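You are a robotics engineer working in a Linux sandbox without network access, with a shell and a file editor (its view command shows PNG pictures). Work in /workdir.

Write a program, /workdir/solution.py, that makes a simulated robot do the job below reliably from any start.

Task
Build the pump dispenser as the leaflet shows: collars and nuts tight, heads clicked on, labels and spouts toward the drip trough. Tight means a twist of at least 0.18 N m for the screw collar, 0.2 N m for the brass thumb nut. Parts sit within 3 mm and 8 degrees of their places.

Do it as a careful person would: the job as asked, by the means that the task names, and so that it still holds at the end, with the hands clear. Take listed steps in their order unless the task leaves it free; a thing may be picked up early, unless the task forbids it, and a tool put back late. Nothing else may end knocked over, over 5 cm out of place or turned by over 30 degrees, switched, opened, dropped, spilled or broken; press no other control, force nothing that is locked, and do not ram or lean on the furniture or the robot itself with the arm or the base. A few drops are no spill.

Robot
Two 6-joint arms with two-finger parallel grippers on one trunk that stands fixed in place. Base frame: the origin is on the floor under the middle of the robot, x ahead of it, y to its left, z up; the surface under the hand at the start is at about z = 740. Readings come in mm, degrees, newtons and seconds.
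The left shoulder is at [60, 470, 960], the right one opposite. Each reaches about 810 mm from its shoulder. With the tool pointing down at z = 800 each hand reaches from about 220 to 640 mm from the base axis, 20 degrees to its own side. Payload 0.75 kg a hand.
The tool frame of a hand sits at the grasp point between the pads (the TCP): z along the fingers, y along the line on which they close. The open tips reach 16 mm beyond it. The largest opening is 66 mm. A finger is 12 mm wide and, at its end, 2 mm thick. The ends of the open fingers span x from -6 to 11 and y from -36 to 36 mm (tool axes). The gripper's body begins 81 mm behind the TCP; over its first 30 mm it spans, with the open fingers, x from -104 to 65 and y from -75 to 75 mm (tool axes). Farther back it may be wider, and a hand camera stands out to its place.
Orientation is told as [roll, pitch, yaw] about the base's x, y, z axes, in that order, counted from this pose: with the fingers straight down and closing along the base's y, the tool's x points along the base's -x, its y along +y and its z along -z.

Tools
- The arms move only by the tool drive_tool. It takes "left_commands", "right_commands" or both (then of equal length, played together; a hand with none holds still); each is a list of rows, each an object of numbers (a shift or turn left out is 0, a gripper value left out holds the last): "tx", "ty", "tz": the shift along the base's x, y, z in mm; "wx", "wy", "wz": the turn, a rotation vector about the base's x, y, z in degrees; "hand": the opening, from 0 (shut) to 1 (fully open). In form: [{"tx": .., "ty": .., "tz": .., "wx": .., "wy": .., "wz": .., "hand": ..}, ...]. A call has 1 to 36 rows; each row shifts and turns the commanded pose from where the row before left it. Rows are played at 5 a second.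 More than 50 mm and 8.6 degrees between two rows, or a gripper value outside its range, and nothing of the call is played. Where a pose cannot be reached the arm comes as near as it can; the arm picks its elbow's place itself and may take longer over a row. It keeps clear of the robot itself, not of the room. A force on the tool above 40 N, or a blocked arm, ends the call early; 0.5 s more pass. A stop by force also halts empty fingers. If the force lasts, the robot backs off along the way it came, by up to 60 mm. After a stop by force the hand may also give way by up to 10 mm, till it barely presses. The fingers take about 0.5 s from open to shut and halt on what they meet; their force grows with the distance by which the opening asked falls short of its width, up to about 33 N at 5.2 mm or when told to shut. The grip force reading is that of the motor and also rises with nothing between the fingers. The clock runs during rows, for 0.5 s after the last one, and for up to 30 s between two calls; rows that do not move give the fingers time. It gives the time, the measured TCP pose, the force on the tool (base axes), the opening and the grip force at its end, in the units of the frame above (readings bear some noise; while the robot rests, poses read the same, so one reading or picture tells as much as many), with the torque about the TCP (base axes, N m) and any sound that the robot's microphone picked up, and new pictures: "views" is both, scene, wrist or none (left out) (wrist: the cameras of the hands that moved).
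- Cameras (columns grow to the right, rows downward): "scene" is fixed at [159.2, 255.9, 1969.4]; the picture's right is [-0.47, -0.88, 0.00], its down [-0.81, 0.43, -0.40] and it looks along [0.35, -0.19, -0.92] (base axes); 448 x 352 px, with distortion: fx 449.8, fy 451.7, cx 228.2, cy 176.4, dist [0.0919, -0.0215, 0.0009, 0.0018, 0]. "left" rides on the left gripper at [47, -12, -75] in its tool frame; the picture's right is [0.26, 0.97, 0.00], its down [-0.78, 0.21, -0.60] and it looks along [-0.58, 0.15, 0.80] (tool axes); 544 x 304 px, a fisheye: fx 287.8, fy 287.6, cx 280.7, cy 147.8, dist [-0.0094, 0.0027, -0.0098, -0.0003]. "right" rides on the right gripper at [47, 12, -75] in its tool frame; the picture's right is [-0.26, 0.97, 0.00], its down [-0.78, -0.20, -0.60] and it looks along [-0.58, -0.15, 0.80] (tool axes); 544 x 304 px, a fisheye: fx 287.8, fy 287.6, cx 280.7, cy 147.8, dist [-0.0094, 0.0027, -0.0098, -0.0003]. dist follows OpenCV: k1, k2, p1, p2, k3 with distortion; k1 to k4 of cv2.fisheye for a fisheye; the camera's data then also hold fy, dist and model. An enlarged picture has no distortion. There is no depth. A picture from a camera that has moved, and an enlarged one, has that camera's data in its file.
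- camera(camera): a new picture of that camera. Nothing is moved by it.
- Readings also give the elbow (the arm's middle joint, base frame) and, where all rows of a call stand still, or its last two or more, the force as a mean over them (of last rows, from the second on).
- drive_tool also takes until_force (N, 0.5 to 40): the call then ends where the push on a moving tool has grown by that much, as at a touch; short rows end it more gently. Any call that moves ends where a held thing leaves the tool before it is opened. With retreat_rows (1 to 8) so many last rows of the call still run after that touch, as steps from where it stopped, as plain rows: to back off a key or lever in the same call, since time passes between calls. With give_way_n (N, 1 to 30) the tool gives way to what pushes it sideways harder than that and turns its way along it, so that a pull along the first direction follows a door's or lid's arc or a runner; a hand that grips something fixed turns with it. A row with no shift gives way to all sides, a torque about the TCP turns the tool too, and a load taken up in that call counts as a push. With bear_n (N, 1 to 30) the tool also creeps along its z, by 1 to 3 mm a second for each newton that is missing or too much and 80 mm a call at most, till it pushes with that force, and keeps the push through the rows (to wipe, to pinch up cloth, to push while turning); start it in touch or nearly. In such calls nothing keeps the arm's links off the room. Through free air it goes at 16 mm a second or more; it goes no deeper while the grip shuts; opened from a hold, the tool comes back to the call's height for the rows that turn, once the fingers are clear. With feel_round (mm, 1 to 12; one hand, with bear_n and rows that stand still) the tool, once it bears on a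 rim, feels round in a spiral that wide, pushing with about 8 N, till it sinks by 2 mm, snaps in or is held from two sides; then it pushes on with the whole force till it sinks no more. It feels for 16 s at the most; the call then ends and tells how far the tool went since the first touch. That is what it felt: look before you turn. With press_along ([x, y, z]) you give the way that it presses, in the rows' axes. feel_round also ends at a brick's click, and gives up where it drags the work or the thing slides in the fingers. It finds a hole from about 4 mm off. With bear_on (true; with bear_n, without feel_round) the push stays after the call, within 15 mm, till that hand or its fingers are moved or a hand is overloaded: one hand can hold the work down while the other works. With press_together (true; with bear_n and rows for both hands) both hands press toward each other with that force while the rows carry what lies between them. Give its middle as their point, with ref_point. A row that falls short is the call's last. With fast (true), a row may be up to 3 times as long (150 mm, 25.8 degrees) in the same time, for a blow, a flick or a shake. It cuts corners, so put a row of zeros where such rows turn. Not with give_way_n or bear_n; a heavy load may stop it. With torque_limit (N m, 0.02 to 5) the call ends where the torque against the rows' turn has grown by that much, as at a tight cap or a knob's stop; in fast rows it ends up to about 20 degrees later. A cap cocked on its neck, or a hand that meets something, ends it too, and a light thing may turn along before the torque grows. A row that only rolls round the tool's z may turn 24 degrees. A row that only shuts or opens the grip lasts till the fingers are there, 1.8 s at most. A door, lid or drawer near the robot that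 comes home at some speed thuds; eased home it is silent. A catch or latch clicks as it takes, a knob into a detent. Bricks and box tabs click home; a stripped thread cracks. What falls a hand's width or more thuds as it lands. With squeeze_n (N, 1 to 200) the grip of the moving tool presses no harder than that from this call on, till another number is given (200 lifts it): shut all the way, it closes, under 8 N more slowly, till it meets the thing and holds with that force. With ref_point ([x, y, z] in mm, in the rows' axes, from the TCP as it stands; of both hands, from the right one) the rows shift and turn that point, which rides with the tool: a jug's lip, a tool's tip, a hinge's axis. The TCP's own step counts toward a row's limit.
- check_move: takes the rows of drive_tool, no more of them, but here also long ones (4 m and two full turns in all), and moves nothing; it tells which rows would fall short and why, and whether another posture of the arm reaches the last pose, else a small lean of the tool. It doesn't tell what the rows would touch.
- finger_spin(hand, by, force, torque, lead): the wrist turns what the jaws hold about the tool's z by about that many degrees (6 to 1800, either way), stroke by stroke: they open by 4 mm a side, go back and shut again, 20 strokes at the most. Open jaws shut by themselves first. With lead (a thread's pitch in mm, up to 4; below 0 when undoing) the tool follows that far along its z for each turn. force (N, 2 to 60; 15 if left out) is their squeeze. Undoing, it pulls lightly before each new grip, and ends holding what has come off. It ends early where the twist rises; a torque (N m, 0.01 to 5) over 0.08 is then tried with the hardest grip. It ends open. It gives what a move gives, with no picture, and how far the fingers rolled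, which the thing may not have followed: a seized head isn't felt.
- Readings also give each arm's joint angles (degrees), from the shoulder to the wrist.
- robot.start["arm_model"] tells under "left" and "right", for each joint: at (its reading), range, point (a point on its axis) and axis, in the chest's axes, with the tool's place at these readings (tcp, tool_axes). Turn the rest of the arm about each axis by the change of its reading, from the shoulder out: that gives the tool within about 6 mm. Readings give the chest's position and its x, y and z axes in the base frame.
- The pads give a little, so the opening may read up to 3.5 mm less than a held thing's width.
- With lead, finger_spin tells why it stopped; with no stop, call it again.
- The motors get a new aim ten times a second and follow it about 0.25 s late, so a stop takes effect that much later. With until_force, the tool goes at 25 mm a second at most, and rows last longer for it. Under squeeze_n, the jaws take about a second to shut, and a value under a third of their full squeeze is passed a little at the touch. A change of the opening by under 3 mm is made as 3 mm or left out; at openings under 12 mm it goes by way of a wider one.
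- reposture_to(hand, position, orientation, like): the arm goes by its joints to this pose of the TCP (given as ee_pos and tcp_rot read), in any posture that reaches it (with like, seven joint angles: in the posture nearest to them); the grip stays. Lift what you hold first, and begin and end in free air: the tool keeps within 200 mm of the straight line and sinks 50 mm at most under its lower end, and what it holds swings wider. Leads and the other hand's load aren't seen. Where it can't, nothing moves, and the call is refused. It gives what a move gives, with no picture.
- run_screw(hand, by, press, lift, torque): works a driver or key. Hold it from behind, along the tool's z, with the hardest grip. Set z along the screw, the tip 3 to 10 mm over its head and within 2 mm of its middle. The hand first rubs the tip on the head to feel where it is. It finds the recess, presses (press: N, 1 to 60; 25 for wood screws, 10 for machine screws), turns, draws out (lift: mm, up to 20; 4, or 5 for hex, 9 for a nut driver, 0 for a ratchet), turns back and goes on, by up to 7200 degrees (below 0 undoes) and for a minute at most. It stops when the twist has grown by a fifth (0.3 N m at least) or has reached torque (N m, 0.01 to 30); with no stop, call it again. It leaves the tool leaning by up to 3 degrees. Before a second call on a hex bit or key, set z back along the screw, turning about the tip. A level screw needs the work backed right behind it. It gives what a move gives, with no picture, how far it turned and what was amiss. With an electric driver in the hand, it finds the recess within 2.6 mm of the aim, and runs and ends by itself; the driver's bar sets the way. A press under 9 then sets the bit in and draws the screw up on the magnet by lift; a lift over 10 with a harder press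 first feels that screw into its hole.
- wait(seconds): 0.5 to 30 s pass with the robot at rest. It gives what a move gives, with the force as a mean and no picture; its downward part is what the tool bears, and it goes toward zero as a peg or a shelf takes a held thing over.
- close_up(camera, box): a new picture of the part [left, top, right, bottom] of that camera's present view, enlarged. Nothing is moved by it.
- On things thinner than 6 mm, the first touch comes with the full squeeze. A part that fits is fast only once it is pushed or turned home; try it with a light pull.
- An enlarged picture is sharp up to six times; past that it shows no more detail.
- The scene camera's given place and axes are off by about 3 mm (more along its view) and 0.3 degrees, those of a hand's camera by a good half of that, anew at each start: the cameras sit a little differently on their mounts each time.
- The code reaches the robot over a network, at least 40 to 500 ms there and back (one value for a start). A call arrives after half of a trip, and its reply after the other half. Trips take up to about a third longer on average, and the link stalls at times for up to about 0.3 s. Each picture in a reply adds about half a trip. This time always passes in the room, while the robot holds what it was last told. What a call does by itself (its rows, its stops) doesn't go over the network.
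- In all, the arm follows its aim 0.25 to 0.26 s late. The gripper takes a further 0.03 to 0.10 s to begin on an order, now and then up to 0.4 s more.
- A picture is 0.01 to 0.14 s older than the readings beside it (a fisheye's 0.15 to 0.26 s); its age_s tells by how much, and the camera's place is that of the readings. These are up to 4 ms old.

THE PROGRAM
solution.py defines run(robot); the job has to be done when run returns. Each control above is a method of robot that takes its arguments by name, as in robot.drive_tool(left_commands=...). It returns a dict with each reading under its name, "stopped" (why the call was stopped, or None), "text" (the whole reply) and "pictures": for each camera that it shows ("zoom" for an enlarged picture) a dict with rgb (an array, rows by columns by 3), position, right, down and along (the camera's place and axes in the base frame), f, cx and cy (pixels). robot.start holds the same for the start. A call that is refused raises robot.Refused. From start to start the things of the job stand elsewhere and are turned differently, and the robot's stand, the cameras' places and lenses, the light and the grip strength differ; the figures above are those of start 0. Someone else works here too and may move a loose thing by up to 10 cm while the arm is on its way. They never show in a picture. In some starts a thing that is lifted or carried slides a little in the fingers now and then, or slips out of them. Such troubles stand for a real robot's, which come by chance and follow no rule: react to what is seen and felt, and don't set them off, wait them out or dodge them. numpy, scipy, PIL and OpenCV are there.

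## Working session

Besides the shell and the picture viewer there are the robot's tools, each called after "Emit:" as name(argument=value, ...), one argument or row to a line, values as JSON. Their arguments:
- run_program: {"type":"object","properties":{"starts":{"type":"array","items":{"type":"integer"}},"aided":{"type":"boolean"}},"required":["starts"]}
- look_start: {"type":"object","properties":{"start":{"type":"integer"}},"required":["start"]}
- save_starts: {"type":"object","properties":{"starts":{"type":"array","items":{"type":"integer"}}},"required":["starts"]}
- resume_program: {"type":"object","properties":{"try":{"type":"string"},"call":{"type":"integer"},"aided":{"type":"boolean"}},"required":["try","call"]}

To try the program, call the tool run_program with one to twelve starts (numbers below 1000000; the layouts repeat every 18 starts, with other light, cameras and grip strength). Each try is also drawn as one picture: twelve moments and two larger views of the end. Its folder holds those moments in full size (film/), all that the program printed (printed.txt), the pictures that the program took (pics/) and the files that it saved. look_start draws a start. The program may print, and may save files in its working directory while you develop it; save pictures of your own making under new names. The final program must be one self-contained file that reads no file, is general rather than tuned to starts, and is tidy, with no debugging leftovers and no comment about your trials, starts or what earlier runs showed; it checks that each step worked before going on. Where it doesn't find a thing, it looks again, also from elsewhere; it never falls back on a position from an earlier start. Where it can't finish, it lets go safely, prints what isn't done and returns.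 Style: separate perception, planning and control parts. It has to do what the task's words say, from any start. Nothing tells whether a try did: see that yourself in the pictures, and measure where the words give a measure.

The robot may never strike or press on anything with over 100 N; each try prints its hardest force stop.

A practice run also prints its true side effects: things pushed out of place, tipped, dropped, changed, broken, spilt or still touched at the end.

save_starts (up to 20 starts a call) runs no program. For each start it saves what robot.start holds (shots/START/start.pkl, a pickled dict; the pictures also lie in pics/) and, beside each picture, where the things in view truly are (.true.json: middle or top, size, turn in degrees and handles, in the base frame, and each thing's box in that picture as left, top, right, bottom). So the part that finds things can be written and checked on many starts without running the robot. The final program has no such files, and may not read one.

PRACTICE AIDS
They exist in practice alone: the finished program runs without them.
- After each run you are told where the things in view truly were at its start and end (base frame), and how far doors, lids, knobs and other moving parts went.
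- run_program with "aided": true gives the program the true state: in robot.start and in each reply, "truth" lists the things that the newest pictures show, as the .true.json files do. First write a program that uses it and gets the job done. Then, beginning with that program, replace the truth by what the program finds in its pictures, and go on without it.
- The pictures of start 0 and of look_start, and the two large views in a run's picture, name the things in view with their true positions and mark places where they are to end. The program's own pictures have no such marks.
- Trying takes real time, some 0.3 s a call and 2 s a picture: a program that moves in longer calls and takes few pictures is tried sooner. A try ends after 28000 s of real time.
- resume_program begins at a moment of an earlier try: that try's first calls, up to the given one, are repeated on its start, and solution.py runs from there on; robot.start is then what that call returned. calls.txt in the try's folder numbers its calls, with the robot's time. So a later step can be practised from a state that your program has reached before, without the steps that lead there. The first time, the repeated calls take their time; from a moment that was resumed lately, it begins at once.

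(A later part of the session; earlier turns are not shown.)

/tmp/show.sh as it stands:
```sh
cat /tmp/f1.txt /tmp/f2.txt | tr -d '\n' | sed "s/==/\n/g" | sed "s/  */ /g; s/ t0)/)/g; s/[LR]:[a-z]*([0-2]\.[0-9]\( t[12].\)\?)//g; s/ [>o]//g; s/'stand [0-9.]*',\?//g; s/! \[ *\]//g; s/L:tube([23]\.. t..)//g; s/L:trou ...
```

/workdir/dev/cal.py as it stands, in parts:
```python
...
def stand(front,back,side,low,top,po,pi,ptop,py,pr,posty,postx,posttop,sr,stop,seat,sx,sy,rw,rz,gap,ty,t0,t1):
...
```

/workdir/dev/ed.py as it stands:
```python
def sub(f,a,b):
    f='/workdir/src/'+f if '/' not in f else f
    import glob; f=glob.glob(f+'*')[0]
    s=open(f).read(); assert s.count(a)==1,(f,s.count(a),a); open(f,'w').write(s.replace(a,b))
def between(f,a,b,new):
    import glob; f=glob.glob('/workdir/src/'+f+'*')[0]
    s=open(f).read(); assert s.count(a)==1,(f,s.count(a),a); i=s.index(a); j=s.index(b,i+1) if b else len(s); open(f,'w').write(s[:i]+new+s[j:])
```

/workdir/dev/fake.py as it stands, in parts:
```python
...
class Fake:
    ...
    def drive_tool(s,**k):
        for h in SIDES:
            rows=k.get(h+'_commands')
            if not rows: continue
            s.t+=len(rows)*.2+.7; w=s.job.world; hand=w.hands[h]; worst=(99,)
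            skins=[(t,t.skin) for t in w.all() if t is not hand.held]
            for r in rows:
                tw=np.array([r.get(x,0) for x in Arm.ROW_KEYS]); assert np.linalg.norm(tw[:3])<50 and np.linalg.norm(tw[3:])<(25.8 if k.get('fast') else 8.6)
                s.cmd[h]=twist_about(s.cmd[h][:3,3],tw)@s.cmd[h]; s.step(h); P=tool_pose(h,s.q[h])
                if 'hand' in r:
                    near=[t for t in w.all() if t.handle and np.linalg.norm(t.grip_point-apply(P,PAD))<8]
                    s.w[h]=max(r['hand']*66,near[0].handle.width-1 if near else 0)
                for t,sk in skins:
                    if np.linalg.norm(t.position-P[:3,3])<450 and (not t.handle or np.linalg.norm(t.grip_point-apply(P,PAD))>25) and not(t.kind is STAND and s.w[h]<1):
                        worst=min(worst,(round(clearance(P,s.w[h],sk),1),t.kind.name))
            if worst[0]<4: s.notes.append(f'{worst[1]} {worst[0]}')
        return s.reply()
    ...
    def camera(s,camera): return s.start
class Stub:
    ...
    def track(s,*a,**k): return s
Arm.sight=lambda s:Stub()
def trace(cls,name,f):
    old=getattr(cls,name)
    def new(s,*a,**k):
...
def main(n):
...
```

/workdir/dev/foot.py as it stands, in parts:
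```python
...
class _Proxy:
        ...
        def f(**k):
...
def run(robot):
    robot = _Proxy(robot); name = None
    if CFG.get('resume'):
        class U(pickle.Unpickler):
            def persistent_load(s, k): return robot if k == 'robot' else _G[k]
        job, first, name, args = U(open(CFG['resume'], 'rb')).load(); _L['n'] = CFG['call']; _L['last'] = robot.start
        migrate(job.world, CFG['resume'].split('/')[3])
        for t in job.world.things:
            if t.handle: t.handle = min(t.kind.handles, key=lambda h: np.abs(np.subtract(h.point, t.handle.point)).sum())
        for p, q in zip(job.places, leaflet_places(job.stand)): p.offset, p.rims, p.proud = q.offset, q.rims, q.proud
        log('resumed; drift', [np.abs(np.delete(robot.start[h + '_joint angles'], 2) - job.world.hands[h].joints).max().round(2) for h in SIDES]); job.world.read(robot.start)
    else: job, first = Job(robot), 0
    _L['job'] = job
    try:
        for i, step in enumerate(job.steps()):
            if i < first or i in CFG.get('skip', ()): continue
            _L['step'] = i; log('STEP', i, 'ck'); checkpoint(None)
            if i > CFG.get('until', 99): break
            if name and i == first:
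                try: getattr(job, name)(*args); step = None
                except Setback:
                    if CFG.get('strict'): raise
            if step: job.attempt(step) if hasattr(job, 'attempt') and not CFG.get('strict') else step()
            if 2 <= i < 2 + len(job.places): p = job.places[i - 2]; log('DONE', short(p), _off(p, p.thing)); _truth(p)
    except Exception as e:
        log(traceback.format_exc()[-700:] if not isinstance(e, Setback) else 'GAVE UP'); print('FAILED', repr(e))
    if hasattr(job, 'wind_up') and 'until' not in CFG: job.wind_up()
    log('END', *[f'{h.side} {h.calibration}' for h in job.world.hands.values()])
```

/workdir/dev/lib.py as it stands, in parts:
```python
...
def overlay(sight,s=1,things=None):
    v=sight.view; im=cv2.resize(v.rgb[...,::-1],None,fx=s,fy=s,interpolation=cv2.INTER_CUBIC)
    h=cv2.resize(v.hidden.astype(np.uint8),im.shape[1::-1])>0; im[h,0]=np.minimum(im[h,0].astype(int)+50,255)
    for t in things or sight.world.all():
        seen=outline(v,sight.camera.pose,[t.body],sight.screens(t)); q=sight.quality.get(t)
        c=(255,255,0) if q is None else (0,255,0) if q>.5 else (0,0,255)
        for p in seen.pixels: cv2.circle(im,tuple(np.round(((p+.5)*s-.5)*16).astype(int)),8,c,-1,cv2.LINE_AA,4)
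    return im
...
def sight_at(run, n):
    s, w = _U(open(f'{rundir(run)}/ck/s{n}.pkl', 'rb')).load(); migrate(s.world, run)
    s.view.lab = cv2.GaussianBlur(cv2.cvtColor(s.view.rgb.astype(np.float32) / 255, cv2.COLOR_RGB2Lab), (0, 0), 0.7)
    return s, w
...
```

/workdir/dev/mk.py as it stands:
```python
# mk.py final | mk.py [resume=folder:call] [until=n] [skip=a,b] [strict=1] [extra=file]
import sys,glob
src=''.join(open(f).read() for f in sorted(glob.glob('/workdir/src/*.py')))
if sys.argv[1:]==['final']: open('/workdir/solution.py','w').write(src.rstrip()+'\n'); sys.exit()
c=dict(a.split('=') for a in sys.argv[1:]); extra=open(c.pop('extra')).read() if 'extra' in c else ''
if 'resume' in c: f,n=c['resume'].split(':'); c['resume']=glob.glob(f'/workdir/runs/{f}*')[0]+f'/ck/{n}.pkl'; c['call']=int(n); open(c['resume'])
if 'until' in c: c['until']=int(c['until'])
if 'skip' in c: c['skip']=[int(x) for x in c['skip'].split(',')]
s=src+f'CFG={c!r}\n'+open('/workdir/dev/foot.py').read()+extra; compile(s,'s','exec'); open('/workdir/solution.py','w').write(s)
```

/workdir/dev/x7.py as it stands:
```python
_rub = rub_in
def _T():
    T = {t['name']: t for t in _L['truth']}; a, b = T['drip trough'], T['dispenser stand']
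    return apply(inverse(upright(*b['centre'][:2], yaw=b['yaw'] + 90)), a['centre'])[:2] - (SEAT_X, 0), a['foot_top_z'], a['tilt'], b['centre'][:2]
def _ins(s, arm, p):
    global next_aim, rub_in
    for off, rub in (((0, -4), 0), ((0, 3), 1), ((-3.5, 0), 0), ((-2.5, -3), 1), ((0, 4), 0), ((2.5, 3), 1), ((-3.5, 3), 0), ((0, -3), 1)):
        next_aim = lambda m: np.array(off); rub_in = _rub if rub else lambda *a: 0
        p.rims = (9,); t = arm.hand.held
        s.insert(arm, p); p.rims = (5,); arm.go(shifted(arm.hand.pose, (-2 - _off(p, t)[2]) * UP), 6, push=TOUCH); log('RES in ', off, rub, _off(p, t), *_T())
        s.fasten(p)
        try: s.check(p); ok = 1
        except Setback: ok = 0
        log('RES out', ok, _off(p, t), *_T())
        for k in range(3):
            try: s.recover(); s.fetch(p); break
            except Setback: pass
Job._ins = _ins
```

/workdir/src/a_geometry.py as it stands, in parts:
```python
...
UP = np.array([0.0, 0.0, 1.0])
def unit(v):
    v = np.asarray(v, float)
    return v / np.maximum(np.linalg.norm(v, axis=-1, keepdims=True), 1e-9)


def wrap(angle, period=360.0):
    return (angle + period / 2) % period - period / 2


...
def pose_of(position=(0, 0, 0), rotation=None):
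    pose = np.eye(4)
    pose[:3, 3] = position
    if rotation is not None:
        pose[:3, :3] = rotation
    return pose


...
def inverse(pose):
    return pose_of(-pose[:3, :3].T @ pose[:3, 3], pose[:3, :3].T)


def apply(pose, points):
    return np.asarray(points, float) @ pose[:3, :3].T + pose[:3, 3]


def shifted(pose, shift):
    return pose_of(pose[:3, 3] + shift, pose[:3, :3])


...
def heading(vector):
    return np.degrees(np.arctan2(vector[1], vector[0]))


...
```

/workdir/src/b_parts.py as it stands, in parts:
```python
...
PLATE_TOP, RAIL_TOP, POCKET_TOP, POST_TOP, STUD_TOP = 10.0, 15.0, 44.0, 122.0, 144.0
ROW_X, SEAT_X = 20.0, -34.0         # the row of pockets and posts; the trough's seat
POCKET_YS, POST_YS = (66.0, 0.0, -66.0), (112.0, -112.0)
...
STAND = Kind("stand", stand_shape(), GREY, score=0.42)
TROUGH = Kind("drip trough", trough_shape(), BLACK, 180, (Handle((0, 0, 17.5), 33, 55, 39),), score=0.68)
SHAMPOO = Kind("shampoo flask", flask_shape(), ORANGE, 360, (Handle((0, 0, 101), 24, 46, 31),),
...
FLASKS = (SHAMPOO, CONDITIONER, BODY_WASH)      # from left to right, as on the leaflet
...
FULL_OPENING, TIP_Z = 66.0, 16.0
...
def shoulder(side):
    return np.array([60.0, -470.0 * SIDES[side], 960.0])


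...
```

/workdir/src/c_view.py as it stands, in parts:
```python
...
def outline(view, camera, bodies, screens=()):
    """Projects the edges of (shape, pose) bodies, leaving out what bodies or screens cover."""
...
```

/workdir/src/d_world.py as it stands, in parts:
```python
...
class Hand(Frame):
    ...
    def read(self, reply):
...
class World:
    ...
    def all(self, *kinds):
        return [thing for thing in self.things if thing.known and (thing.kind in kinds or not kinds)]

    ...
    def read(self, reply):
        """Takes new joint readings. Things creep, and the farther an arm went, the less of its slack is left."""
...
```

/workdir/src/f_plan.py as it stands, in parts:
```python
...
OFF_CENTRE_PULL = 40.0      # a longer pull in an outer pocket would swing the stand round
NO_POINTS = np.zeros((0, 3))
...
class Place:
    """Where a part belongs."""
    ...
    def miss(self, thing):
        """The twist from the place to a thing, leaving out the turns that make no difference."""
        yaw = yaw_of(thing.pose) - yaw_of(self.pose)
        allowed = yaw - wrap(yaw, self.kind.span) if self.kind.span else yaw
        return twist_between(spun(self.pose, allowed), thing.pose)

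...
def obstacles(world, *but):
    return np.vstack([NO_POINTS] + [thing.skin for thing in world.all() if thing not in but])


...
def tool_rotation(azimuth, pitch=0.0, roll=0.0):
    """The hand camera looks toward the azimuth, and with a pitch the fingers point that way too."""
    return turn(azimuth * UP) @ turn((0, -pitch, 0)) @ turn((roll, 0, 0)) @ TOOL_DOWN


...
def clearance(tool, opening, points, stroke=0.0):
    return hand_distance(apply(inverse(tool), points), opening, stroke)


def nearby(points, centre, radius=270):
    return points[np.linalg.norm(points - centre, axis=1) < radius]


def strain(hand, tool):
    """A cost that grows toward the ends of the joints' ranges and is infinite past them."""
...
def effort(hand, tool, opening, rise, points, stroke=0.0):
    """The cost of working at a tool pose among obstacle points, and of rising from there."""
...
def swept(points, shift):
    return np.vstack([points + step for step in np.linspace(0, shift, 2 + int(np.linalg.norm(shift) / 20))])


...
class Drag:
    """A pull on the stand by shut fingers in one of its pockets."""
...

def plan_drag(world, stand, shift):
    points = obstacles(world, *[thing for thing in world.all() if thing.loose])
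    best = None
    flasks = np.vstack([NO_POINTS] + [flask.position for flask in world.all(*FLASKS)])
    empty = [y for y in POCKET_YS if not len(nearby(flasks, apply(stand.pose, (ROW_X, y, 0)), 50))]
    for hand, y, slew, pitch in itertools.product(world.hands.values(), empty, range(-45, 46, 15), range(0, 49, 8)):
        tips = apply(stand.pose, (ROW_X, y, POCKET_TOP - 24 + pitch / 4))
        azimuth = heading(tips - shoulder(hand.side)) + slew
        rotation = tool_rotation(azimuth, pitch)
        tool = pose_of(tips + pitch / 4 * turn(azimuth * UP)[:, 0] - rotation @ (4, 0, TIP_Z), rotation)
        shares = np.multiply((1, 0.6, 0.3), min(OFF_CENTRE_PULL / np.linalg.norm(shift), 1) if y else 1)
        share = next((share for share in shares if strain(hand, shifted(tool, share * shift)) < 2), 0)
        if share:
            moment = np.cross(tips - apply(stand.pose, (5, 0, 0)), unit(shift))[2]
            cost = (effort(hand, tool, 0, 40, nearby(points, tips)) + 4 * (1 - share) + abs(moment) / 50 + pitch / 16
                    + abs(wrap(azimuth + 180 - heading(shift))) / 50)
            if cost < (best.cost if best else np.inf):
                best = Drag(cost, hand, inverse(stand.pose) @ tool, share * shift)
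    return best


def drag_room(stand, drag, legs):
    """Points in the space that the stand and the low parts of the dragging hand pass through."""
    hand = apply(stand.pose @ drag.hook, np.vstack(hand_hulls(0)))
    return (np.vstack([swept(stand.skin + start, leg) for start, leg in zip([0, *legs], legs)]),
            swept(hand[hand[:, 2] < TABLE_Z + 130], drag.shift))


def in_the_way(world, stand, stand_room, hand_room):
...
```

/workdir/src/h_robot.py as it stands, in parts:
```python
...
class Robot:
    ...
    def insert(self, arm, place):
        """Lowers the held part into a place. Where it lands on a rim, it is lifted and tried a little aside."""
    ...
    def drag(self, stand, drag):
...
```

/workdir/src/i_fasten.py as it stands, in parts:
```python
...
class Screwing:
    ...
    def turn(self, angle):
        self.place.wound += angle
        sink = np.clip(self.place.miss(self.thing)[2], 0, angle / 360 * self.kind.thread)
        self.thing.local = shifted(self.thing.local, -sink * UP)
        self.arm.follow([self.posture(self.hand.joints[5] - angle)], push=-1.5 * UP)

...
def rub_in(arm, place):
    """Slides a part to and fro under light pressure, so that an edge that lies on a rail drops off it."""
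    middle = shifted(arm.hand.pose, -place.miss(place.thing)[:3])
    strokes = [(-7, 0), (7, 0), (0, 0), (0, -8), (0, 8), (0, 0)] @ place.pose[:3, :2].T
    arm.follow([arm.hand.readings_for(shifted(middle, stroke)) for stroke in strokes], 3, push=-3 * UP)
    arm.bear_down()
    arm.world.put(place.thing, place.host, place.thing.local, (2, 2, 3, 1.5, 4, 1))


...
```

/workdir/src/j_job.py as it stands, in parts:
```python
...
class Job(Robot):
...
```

```bash
cd /workdir && dev/lg 029 140 154 150; cat > /tmp/t.py <<'EOF'
exec(open('/workdir/dev/lib.py').read())
ims=[]
for n in (150,152,154):
    s,w=sight_at('029',n); t=w[0]; st=w[1]
    P=Place(TROUGH,st,(SEAT_X,0,PLATE_TOP),(5,))
    print(n,P.miss(t)); s.track(*w); print('  ',P.miss(t))
    im=overlay(s,5,[t]); raw=cv2.resize(s.view.rgb[...,::-1],None,fx=5,fy=5,interpolation=cv2.INTER_CUBIC)
    seen=outline(s.view,s.camera.pose,[t.body]); c=(seen.pixels[seen.pixels[:,1].argmax()]*5).astype(int)
    g=lambda a:(255*(a/255.)**.6).astype(np.uint8)
    ims.append(g(im[max(c[1]-650,0):max(c[1]-650,0)+700,c[0]-220:c[0]+300]))
cv2.imwrite('/workdir/view/a.png',np.hstack(ims))
EOF
python /tmp/t.py
```

```text
 140   240   move l 22 err [ 0.7  0.8 -3.2  0.2 -0.1  0.4]  
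 140   240 INSERT troug ck
 141   244   move l 20 err [ 0.3 -0.7 -0.8  0.  -0.  -0.1]  
 142   244   look 0.2s  troug 0.84 d0.6/0.4 stand 0.82 d0.3/0.3 | col92
 143   247   move l 31 touch err [ 0.  -0.1  0.4 -0.5 -0.3 -0.1] [0.7, -0.3, 2.5] tw -0.00
 144   247   look 0.1s  troug 0.95 d0.3/0.1 stand 0.81 d0.3/0.1 | 
 144   247   miss [ 0.5  2.9 13.5 -0.5 -0.2 -0.2] T 763 y81 t0
 145   249   move l 11 touch err [ 0.3 -0.4  1.6 -0.3 -0.3  0.1] [-1.9, 2.6, 3.4] tw -0.04
 145   249   miss [ 0.5  2.4  2.5 -0.3 -0.3  0.1] T 751 y82 t1
 146   251   move l 1 touch err [ 0.5 -0.5  4.1 -0.1 -0.1 -0. ] [-1.3, 2.0, 10.1] tw 0.06
 146   251 RES in  (0, 3) 1 [ 0.1  0.4  2.4 -0.1 -0.2  0.1] [1.3 2.5] [750.0, 773.0] 2 [386.0, 158.0]
 146   251 FINISH troug ck [0.1 0.4 2.4]
 146   251   miss [ 0.1  0.4  2.4 -0.1 -0.2  0.1] T 750 y82 t2
 147   256   move l 3 touch err [-1.3 -0.2 -0.6 -0.3  0.1 -0.2] [-2.9, 4.0, 4.9] tw -0.19
 148   257   move l 0 touch err [ 0.1 -0.   0.1 -0.  -0.1 -0. ] [2.5, -3.1, 2.2] tw 0.05
 149   259   opening 39 38.7 0.0
 150   260   move l 18 err [ 0.3 -0.3 -0.9 -0.4 -0.2  0.1]  
 151   260   look 0.9s  troug 0.93 d2.3/0.5 stand 0.82 d0.3/0.1 | 
 151   260   miss [-0.2  2.   0.5 -0.3 -0.  -0.3] T 750 y81 t0
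 152   265   move l 179 err [ 0.8  0.5  1.4 -0.3  0.  -0.1]  
 153   266   move l 4 err [-0.5  1.  -2.3  0.5  0.1  0.1]  
 154   266   look 1.0s  troug 0.90 d2.7/9.5 stand 0.76 d1.7/0.4 | rac80 bod87 con77 lea97 tub71 tub64 col91
 154   266   miss [-1.2  1.  -1.2  2.   9.4  0.7] T 750 y81 t0
 154   266 SETBACK the drip trough does not sit right
 154   266 RES out 0 [-1.2  1.  -1.2  2.   9.4  0.7] [0.6 0.4] [750.0, 768.0] 0 [386.0, 158.0]
 154   266 PICK left troug [350. 165. 749.] cost 10.1 tilt 25Traceback (most recent call last):
  File "/tmp/t.py", line 4, in <module>
    s,w=sight_at('029',n); t=w[0]; st=w[1]
        ~~~~~~~~^^^^^^^^^
  File "<string>", line 37, in sight_at
FileNotFoundError: [Errno 2] No such file or directory: '/workdir/runs/029_start87/ck/s150.pkl'
```

View /workdir/view/a.png

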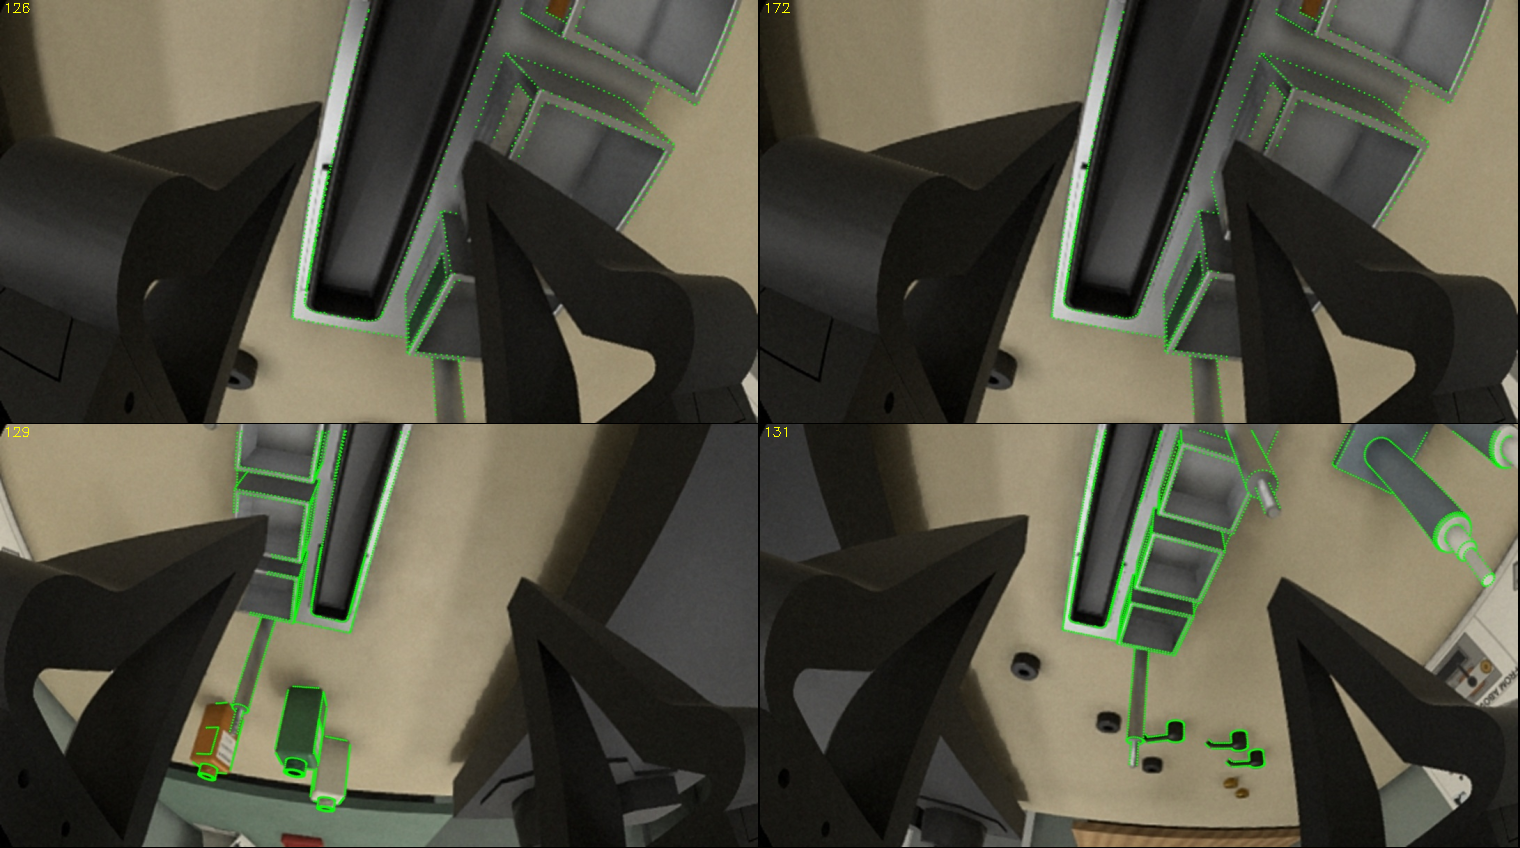

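```bash
cd /workdir && rm -f view/a.png; grep -B4 'RES out' runs/029*/log.txt >/dev/null; grep -A3 'opening 39' runs/029*/log.txt | grep miss | cut -c1-100; cat > /tmp/e.py <<'EOF'
import sys; sys.path.insert(0,'/workdir/dev')
from ed import *
sub('i','[(-7, 0), (7, 0), (0, 0), (0, -8), (0, 8), (0, 0)]','[(-7, 0), (-7, -7), (7, -7), (7, 7), (-7, 7), (0, 0)]')
sub('i','Slides a part to and fro under','Slides a part round under')
sub('/workdir/dev/foot.py','p.offset, p.rims, p.proud = q.offset, q.rims, q.proud','p.offset, p.rims, p.proud, p.sides, p.leeway = q.offset, q.rims, q.proud, q.sides, q.leeway')
sub('/workdir/dev/x7.py','(((0, -4), 0), ((0, 3), 1), ((-3.5, 0), 0), ((-2.5, -3), 1), ((0, 4), 0), ((2.5, 3), 1), ((-3.5, 3), 0), ((0, -3), 1))','(((0, -4), 0), ((2.5, 3), 1), ((-3.5, 0), 0), ((2, -3), 1), ((0, 4), 0), ((-2.5, 3), 1), ((2.5, 0), 0))')
EOF
python /tmp/e.py; python dev/mk.py resume=023_start87:115 until=2 strict=1 extra=dev/x7.py
```

```text
 124   217   miss [ 0.  -2.8  3.5 -1.9  0.8  0.1] T 750 y-98 t2
 151   260   miss [-0.2  2.   0.5 -0.3 -0.  -0.3] T 750 y81 t0
 191   323   miss [-0.8  1.8  4.9 -0.5  1.   0.1] T 750 y82 t9
 233   392   miss [ 0.3 -0.4  0.6  0.1  0.4  0.4] T 750 y82 t0
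 269   453   miss [ 1.1  2.2  2.3  1.8 -0.7 -0.1] T 750 y81 t2
 296   494   miss [ 4.1  0.5  3.  -1.  -7.9 -0.3] T 750 y81 t9
```

Emit:
resume_program(
  try="023_start87",
  call=115,
  aided=true,
)

```text
start 87: the program ran to its end; ended at 215 s after 7 calls; force stops 1, the hardest at 40 N; side effects: none; picture: runs/030_start87/film.png
truly, at the start (base frame, mm): dispenser stand middle [580.0, 83.0, 812.0], turned -90.0 degrees; drip trough middle [462.0, 54.0, 749.0], turned -106.0 degrees; shampoo flask middle [381.0, 250.0, 793.0], turned -71.0 degrees; dip tube middle [558.0, 380.0, 821.0], turned -98.0 degrees; conditioner flask middle [431.0, 319.0, 793.0], turned -101.0 degrees; dip tube middle [550.0, 320.0, 821.0], turned -98.0 degrees; body wash flask middle [400.0, 429.0, 793.0], turned -85.0 degrees; dip tube middle [541.0, 261.0, 821.0], turned -98.0 degrees; locking bar middle [714.0, -240.0, 762.0], turned -67.0 degrees; screw collar middle [330.0, -43.0, 748.0], turned -84.0 degrees; pump head middle [526.0, -157.0, 751.0], turned -81.0 degrees; screw collar middle [362.0, -136.0, 748.0], turned -110.0 degrees; pump head middle [435.0, -146.0, 751.0], turned -63.0 degrees; screw collar middle [434.0, -264.0, 748.0], turned -119.0 degrees; pump head middle [572.0, -216.0, 751.0], turned -77.0 degrees; brass thumb nut middle [580.0, -323.0, 747.0], turned -115.0 degrees
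truly, at the end (base frame, mm): dispenser stand middle [386.0, 158.0, 812.0], turned -98.0 degrees; drip trough middle [353.0, 158.0, 762.0], turned -98.0 degrees; shampoo flask middle [529.0, 499.0, 793.0], turned -69.0 degrees; dip tube middle [558.0, 380.0, 821.0], turned -98.0 degrees; conditioner flask middle [369.0, 558.0, 793.0], turned -102.0 degrees; dip tube middle [550.0, 320.0, 821.0], turned -98.0 degrees; body wash flask middle [400.0, 429.0, 793.0], turned -85.0 degrees; dip tube middle [541.0, 261.0, 821.0], turned -98.0 degrees; locking bar middle [714.0, -240.0, 762.0], turned -67.0 degrees; screw collar middle [265.0, -31.0, 748.0], turned -118.0 degrees; pump head middle [526.0, -157.0, 751.0], turned -81.0 degrees; screw collar middle [362.0, -136.0, 748.0], turned -110.0 degrees; pump head middle [435.0, -146.0, 751.0], turned -63.0 degrees; screw collar middle [434.0, -264.0, 748.0], turned -119.0 degrees; pump head middle [572.0, -216.0, 751.0], turned -77.0 degrees; brass thumb nut middle [580.0, -323.0, 747.0], turned -115.0 degrees
FAILED Setback('the left arm stopped: stopped in row 1 (left hand): the force on the tool passed its limit at 40 N (the readings are from after the stop); the commanded pose is now the measured one')
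```

```bash
cd /workdir; grep 'RES\|SETB\|  >' runs/030*/log.txt | cut -c1-150; grep -A3 'opening 39' runs/030*/log.txt | grep miss | cut -c1-100; sed -i "s/s\/L:trou(5..)\/\//s\/L:trou(6..)\/\/; s\/'stand -[0-4]\\\\..',\\\\?\/\/g; s\/! \\\\[ *\\\\]\/\/g; s\/L:tube([345][^)]*)\/\/g/" dev/fk; tail -1 dev/fk > /tmp/show.sh; bash /tmp/show.sh | tail -8
```

```text
 121   213 RES in  (0, -4) 0 [-0.2 -0.7  2.9  0.   0.2  0.2] [ 1.6 -6.2] [750.0, 773.0] 2 [386.0, 158.0]
 122   215   > drive_tool {'squeeze_n': 200} stopped in row 1 (left hand): the force on the tool passed its limit at 40 N (the readings are from after
 122   215 SETBACK the left arm stopped: stopped in row 1 (left hand): the force on the tool passed its limit at 40 N (the readings are from after the
 10 DRAG left c4.2 y-0 t32 [-183. 81.] x275 R:bar(3.1 t25) x315 x275 x285 R:head(5.6) L:head(3.0 t12) sim 874s 
 11 x315 DRAG left c4.5 y-0 t32 [-120. 0.] x295 DRAG left c2.2 y-1 t0 [-50. 87.] x305 x315 x275 x285 R:head(5.3) L:head(3.9 t12) sim 927s 
 12 DRAG left c9.2 y-1 t40 [-104. 116.] DRAG left c2.0 y-4 t8 [-53. 73.] sim 875s 
 13 DRAG left c6.2 y-0 t32 [-129. 178.] sim 851s 
 14 DRAG left c3.3 y-0 t24 [-146. 65.] x315 sim 803s 
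 15 DRAG left c4.3 y-0 t32 [-120. 0.] DRAG left c2.0 y-4 t8 [-25. 117.] L:trou(7.4) R:bar(5.7 t30) x305 sim 838s 
 16 DRAG left c3.1 y-3 t16 [-69. 155.] sim 828s 
 17 DRAG left c3.9 y-3 t16 [-90. 156.] sim 840s 
```

```bash
cd /workdir && sed -i 's/Handle((0, 0, 17.5), 33, 55, 39)/Handle((0, 0, 17.5), 33, 55, 36)/' src/b_parts.py; python dev/mk.py resume=023_start87:115 until=2 strict=1 extra=dev/x7.py
```

```text
(no output)
```

Emit:
resume_program(
  try="023_start87",
  call=115,
  aided=true,
)

```text
start 87: the program ran to its end; ended at 504 s after 191 calls; force stops 0; side effects: ds drip is still touched; picture: runs/031_start87/film.png
truly, at the start (base frame, mm): dispenser stand middle [580.0, 83.0, 812.0], turned -90.0 degrees; drip trough middle [462.0, 54.0, 749.0], turned -106.0 degrees; shampoo flask middle [381.0, 250.0, 793.0], turned -71.0 degrees; dip tube middle [558.0, 380.0, 821.0], turned -98.0 degrees; conditioner flask middle [431.0, 319.0, 793.0], turned -101.0 degrees; dip tube middle [550.0, 320.0, 821.0], turned -98.0 degrees; body wash flask middle [400.0, 429.0, 793.0], turned -85.0 degrees; dip tube middle [541.0, 261.0, 821.0], turned -98.0 degrees; locking bar middle [714.0, -240.0, 762.0], turned -67.0 degrees; screw collar middle [330.0, -43.0, 748.0], turned -84.0 degrees; pump head middle [526.0, -157.0, 751.0], turned -81.0 degrees; screw collar middle [362.0, -136.0, 748.0], turned -110.0 degrees; pump head middle [435.0, -146.0, 751.0], turned -63.0 degrees; screw collar middle [434.0, -264.0, 748.0], turned -119.0 degrees; pump head middle [572.0, -216.0, 751.0], turned -77.0 degrees; brass thumb nut middle [580.0, -323.0, 747.0], turned -115.0 degrees
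truly, at the end (base frame, mm): dispenser stand middle [387.0, 157.0, 812.0], turned -98.0 degrees; drip trough middle [356.0, 159.0, 786.0], turned -99.0 degrees; shampoo flask middle [529.0, 499.0, 793.0], turned -69.0 degrees; dip tube middle [558.0, 380.0, 821.0], turned -98.0 degrees; conditioner flask middle [369.0, 558.0, 793.0], turned -102.0 degrees; dip tube middle [550.0, 320.0, 821.0], turned -98.0 degrees; body wash flask middle [400.0, 429.0, 793.0], turned -85.0 degrees; dip tube middle [541.0, 261.0, 821.0], turned -98.0 degrees; locking bar middle [714.0, -240.0, 762.0], turned -67.0 degrees; screw collar middle [265.0, -31.0, 748.0], turned -118.0 degrees; pump head middle [526.0, -157.0, 751.0], turned -81.0 degrees; screw collar middle [362.0, -136.0, 748.0], turned -110.0 degrees; pump head middle [435.0, -146.0, 751.0], turned -63.0 degrees; screw collar middle [434.0, -264.0, 748.0], turned -119.0 degrees; pump head middle [572.0, -216.0, 751.0], turned -77.0 degrees; brass thumb nut middle [580.0, -323.0, 747.0], turned -115.0 degrees
```

```bash
cd /workdir; grep 'RES\|SETB\|  >' runs/031*/log.txt | cut -c1-150; grep -A3 'opening 36' runs/031*/log.txt | grep 'miss\|open' | cut -c1-100
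```

```text
 121   213 RES in  (0, -4) 0 [-0.1 -0.9  3.2 -0.1  0.2 -0.2] [ 2.7 -7. ] [750.0, 773.0] 2 [386.0, 158.0]
 129   228 SETBACK the drip trough does not sit right
 129   228 RES out 0 [ 0.  -2.5  2.2 -4.1  0.4  0.1] [ 1.5 -5.6] [750.0, 773.0] 2 [386.0, 158.0]
 148   254 RES in  (2.5, 3) 1 [ 0.6  0.3  4.8 -0.1 -0.1  0.3] [5.6 1.1] [755.0, 773.0] 1 [386.0, 158.0]
 158   275 SETBACK the drip trough does not sit right
 158   275 RES out 0 [ 3.5 -2.5  2.3 -0.1 -5.1  0.6] [ 2.7 -0.4] [750.0, 773.0] 9 [387.0, 157.0]
 175   300 RES in  (-3.5, 0) 0 [-0.8 -0.1  4.9 -0.2 -0.2 -0.1] [-3.1 -2.2] [755.0, 773.0] 0 [387.0, 157.0]
 183   314 SETBACK the drip trough does not sit right
 183   314 RES out 0 [-2.9 -0.3  4.3 -1.4  0.7 -0.1] [-3.1 -2.2] [755.0, 773.0] 0 [387.0, 157.0]
 200   339 RES in  (2, -3) 1 [ 0.5 -0.7  5.2 -0.   0.   0. ] [ 3.2 -3.3] [755.0, 773.0] 0 [387.0, 157.0]
 210   360 RES out 1 [-0.3  1.  -0.4 -1.2  0.   0.1] [-0.4  0.2] [750.0, 768.0] 0 [387.0, 157.0]
 227   384 RES in  (0, 4) 0 [ 0.   0.7  2.4  0.   0.  -0.1] [1.2 3.5] [750.0, 773.0] 2 [387.0, 157.0]
 235   398 SETBACK the drip trough does not sit right
 235   398 RES out 0 [0.1 4.2 2.3 0.6 0.5 0.1] [0.2 3.3] [750.0, 773.0] 2 [387.0, 157.0]
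 254   424 RES in  (-2.5, 3) 1 [-0.3  0.6  4.8  0.  -0.2  0.3] [-0.6  2.2] [755.0, 773.0] 0 [387.0, 157.0]
 264   445 RES out 1 [-0.2  3.1 -0.3 -1.6  0.7  0. ] [-0.5  1.2] [750.0, 768.0] 0 [387.0, 157.0]
 285   473 RES in  (2.5, 0) 0 [ 0.8 -0.2  4.9 -0.2  0.  -0. ] [ 5.  -2.1] [755.0, 773.0] 0 [387.0, 157.0]
 293   487 SETBACK the drip trough does not sit right
 293   487 RES out 0 [ 2.3  0.4  4.9 -2.7  0.5 -0.3] [ 2.9 -1.3] [755.0, 773.0] 0 [387.0, 157.0]
 122   215   opening 36 36.0 0.0
 124   217   miss [-0.2 -3.   3.5 -2.1  0.7 -0.1] T 750 y-98 t2
 151   262   opening 36 36.0 0.0
 153   264   miss [ 3.5 -0.5  3.1 -1.1 -7.4  0.7] T 750 y-98 t9
 176   302   opening 36 36.0 0.0
 178   304   miss [-3.1 -0.7  5.2 -0.5 -0.4 -0.1] T 755 y-99 t0
 203   347   opening 36 35.4 0.1
 205   349   miss [-0.8 -0.1  0.4  0.  -0.3 -0. ] T 750 y-98 t0
 228   386   opening 36 36.0 0.1
 230   388   miss [-0.5  3.4  2.8  1.5  1.5 -0.1] T 750 y-98 t2
 257   432   opening 36 36.0 0.0
 259   434   miss [-0.9  2.   0.7 -0.1  1.  -0.1] T 750 y-98 t0
 286   475   opening 36 35.7 0.0
 288   476   miss [ 1.6 -1.2  5.5 -0.3  0.3 -0.2] T 755 y-99 t0
```

```bash
cd /workdir && sed -i 's/\[(-7, 0), (-7, -7), (7, -7), (7, 7), (-7, 7), (0, 0)\]/[(-11, 0), (-11, -8), (9, -8), (9, 8), (-11, 8), (0, 0)]/; s/for stroke in strokes\], 3, push/for stroke in strokes], 4, push/' src/i_fasten.py
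cat > /tmp/t.py <<'EOF'
import sys; sys.argv=['x']
exec(open('/workdir/dev/fake.py').read().replace("if worst[0]<4: s.notes","if worst[0]<-6: print('\\nHIT',worst,len(rows),P[:3,3],s.w[h],[f.name for f in traceback.extract_stack()][-8:-3])\n            if worst[0]<4: s.notes"))
old=Job.steps; Job.steps=lambda s:old(s)[:3]
main(8)
EOF
python /tmp/t.py; cp /tmp/top8.png view/a.png
```

```text
== 8  o  o  L:sham(0.2 t0)  >  L:cond(0.2 t0)  >  L:body(0.2 t0)  >  DRAG left c9.8 y-2 t40 [-39.  68.]  DRAG left c3.4 y-3 t16 [-94. 129.]
HIT (np.float64(-13.8), 'tube rack') 24 [480.04 308.73 768.65] 0.0 ['bring_stand', 'new', 'drag', 'go', 'follow']
 ! ['tube rack -13.8']  L:trou(3.2 t26)  >  L:trou(5.2 t0)   ! ['stand -0.1']  o ! ['stand -5.1', 'stand 1.2', 'stand -0.7']  o SETBACK the drip trough does not sit right

   sim 175s calls 74 cpu 6s
```

View /workdir/view/a.png

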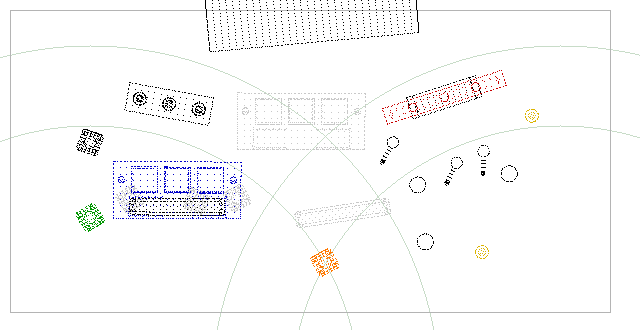

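```bash
cd /workdir && rm view/a.png; cat > /tmp/e.py <<'EOF'
import sys; sys.path.insert(0,'/workdir/dev')
from ed import *
between('f','def plan_drag(','def drag_room','''def plan_drag(world, stand, shift):
    """The easiest pull that moves the stand by a shift, or by a share of it."""
    points = obstacles(world, *[thing for thing in world.all() if thing.loose])
    fixtures = obstacles(world, *[thing for thing in world.all() if thing.loose or thing.root is stand])
    flasks = np.vstack([NO_POINTS] + [flask.position for flask in world.all(*FLASKS)])
    empty = [y for y in POCKET_YS if not len(nearby(flasks, apply(stand.pose, (ROW_X, y, 0)), 50))]

    def gets_through(hand, tool, way):
        return (strain(hand, shifted(tool, way)) < 2
                and clearance(tool, 0, nearby(swept(fixtures, -way - 30 * unit(way)), tool[:3, 3])) > 10)

    drags = []
    for hand, y, slew, pitch in itertools.product(world.hands.values(), empty, range(-45, 46, 15), range(0, 49, 8)):
        tips = apply(stand.pose, (ROW_X, y, POCKET_TOP - 24 + pitch / 4))
        azimuth = heading(tips - shoulder(hand.side)) + slew
        rotation = tool_rotation(azimuth, pitch)
        tool = pose_of(tips + pitch / 4 * turn(azimuth * UP)[:, 0] - rotation @ (4, 0, TIP_Z), rotation)
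        moment = np.cross(tips - apply(stand.pose, (5, 0, 0)), unit(shift))[2]
        cost = (effort(hand, tool, 0, 40, nearby(points, tips)) + abs(moment) / 50 + pitch / 16
                + abs(wrap(azimuth + 180 - heading(shift))) / 50)
        shares = np.multiply((1, 0.6, 0.3), min(OFF_CENTRE_PULL / np.linalg.norm(shift), 1) if y else 1)
        share = cost < np.inf and next((share for share in shares if gets_through(hand, tool, share * shift)), 0)
        if share:
            drags.append(Drag(cost + 4 * (1 - share), hand, inverse(stand.pose) @ tool, share * shift))
    return min(drags, key=lambda drag: drag.cost, default=None)


''')
sub('/workdir/dev/fake.py','Arm.sight=lambda s:Stub()','Arm.sight=lambda s:Stub()\nPlace.seats=lambda s,t:np.linalg.norm(s.miss(t)[:3])<7\ndef rub_in(a,p): pass')
EOF
python /tmp/e.py; cat > /tmp/t.py <<'EOF'
import sys; ns=list(map(int,sys.argv[1:])); sys.argv=['x']
exec(open('/workdir/dev/fake.py').read())
old=Job.steps; Job.steps=lambda s:old(s)[:3]
for n in ns: main(n)
EOF
export OMP_NUM_THREADS=1; (python /tmp/t.py $(seq 0 8) > /tmp/f1.txt 2>&1 & python /tmp/t.py $(seq 9 17) > /tmp/f2.txt 2>&1; wait); bash /tmp/show.sh
```

```text
 0 DRAG left c4.9 y-3 t24 [-115. 199.] L:trou(5.2) sim 172s 
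 1 DRAG left c7.4 y-0 t40 [-107. 78.] DRAG left c2.0 y-0 t0 [-41. 57.] L:trou(5.2) sim 178s 
 2 DRAG left c2.6 y-3 t8 [-111. 100.] L:trou(5.1) sim 111s 
 3 DRAG left c4.2 y-1 t24 [-141. 127.] L:trou(5.2) sim 134s 
 4 DRAG left c6.4 y-1 t40 [-118. 162.] L:trou(5.2) sim 137s 
 5 DRAG left c4.7 y-3 t24 [-48. 225.] L:trou(5.2) sim 113s 
 6 DRAG left c5.0 y-3 t24 [-147. 163.] L:trou(5.3) sim 161s 
 7 x315 DRAG right c5.0 y1 t32 [-60. 0.] DRAG right c8.0 y2 t16 [-26. 80.] DRAG left c2.1 y-4 t8 [ 0. 150.] L:trou(5.1) sim 194s 
 8 DRAG left c9.8 y-2 t40 [-39. 68.] DRAG left c3.4 y-0 t16 [-94. 129.] ! ['dip tube 0.3'] L:trou(3.2 t26) L:trou(5.2) sim 168s 
 9 DRAG left c2.9 y-3 t16 [-127. 141.] L:trou(5.1) sim 114s 
 10 DRAG left c4.2 y-0 t32 [-183. 81.] L:trou(5.2) sim 139s 
 11 x315 DRAG left c4.5 y-0 t32 [-120. 0.] x295 DRAG left c2.2 y-1 t0 [-50. 87.] L:trou(5.3) sim 214s 
 12 DRAG left c9.2 y-1 t40 [-104. 116.] DRAG left c2.0 y-4 t8 [-53. 73.] L:trou(5.1) sim 193s 
 13 DRAG left c6.2 y-0 t32 [-129. 178.] L:trou(5.1) sim 133s 
 14 DRAG left c3.3 y-0 t24 [-146. 65.] L:trou(5.2) sim 118s 
 15 DRAG left c4.3 y-0 t32 [-120. 0.] DRAG left c2.0 y-4 t8 [-25. 117.] sim 156s 
 16 DRAG left c3.1 y-3 t16 [-69. 155.] L:trou(5.4) sim 144s 
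 17 DRAG left c3.9 y-3 t16 [-90. 156.] L:trou(5.4) sim 137s 
```

```bash
cd /workdir && python dev/mk.py && cp -r src keep/src_v7
```

```text
(no output)
```

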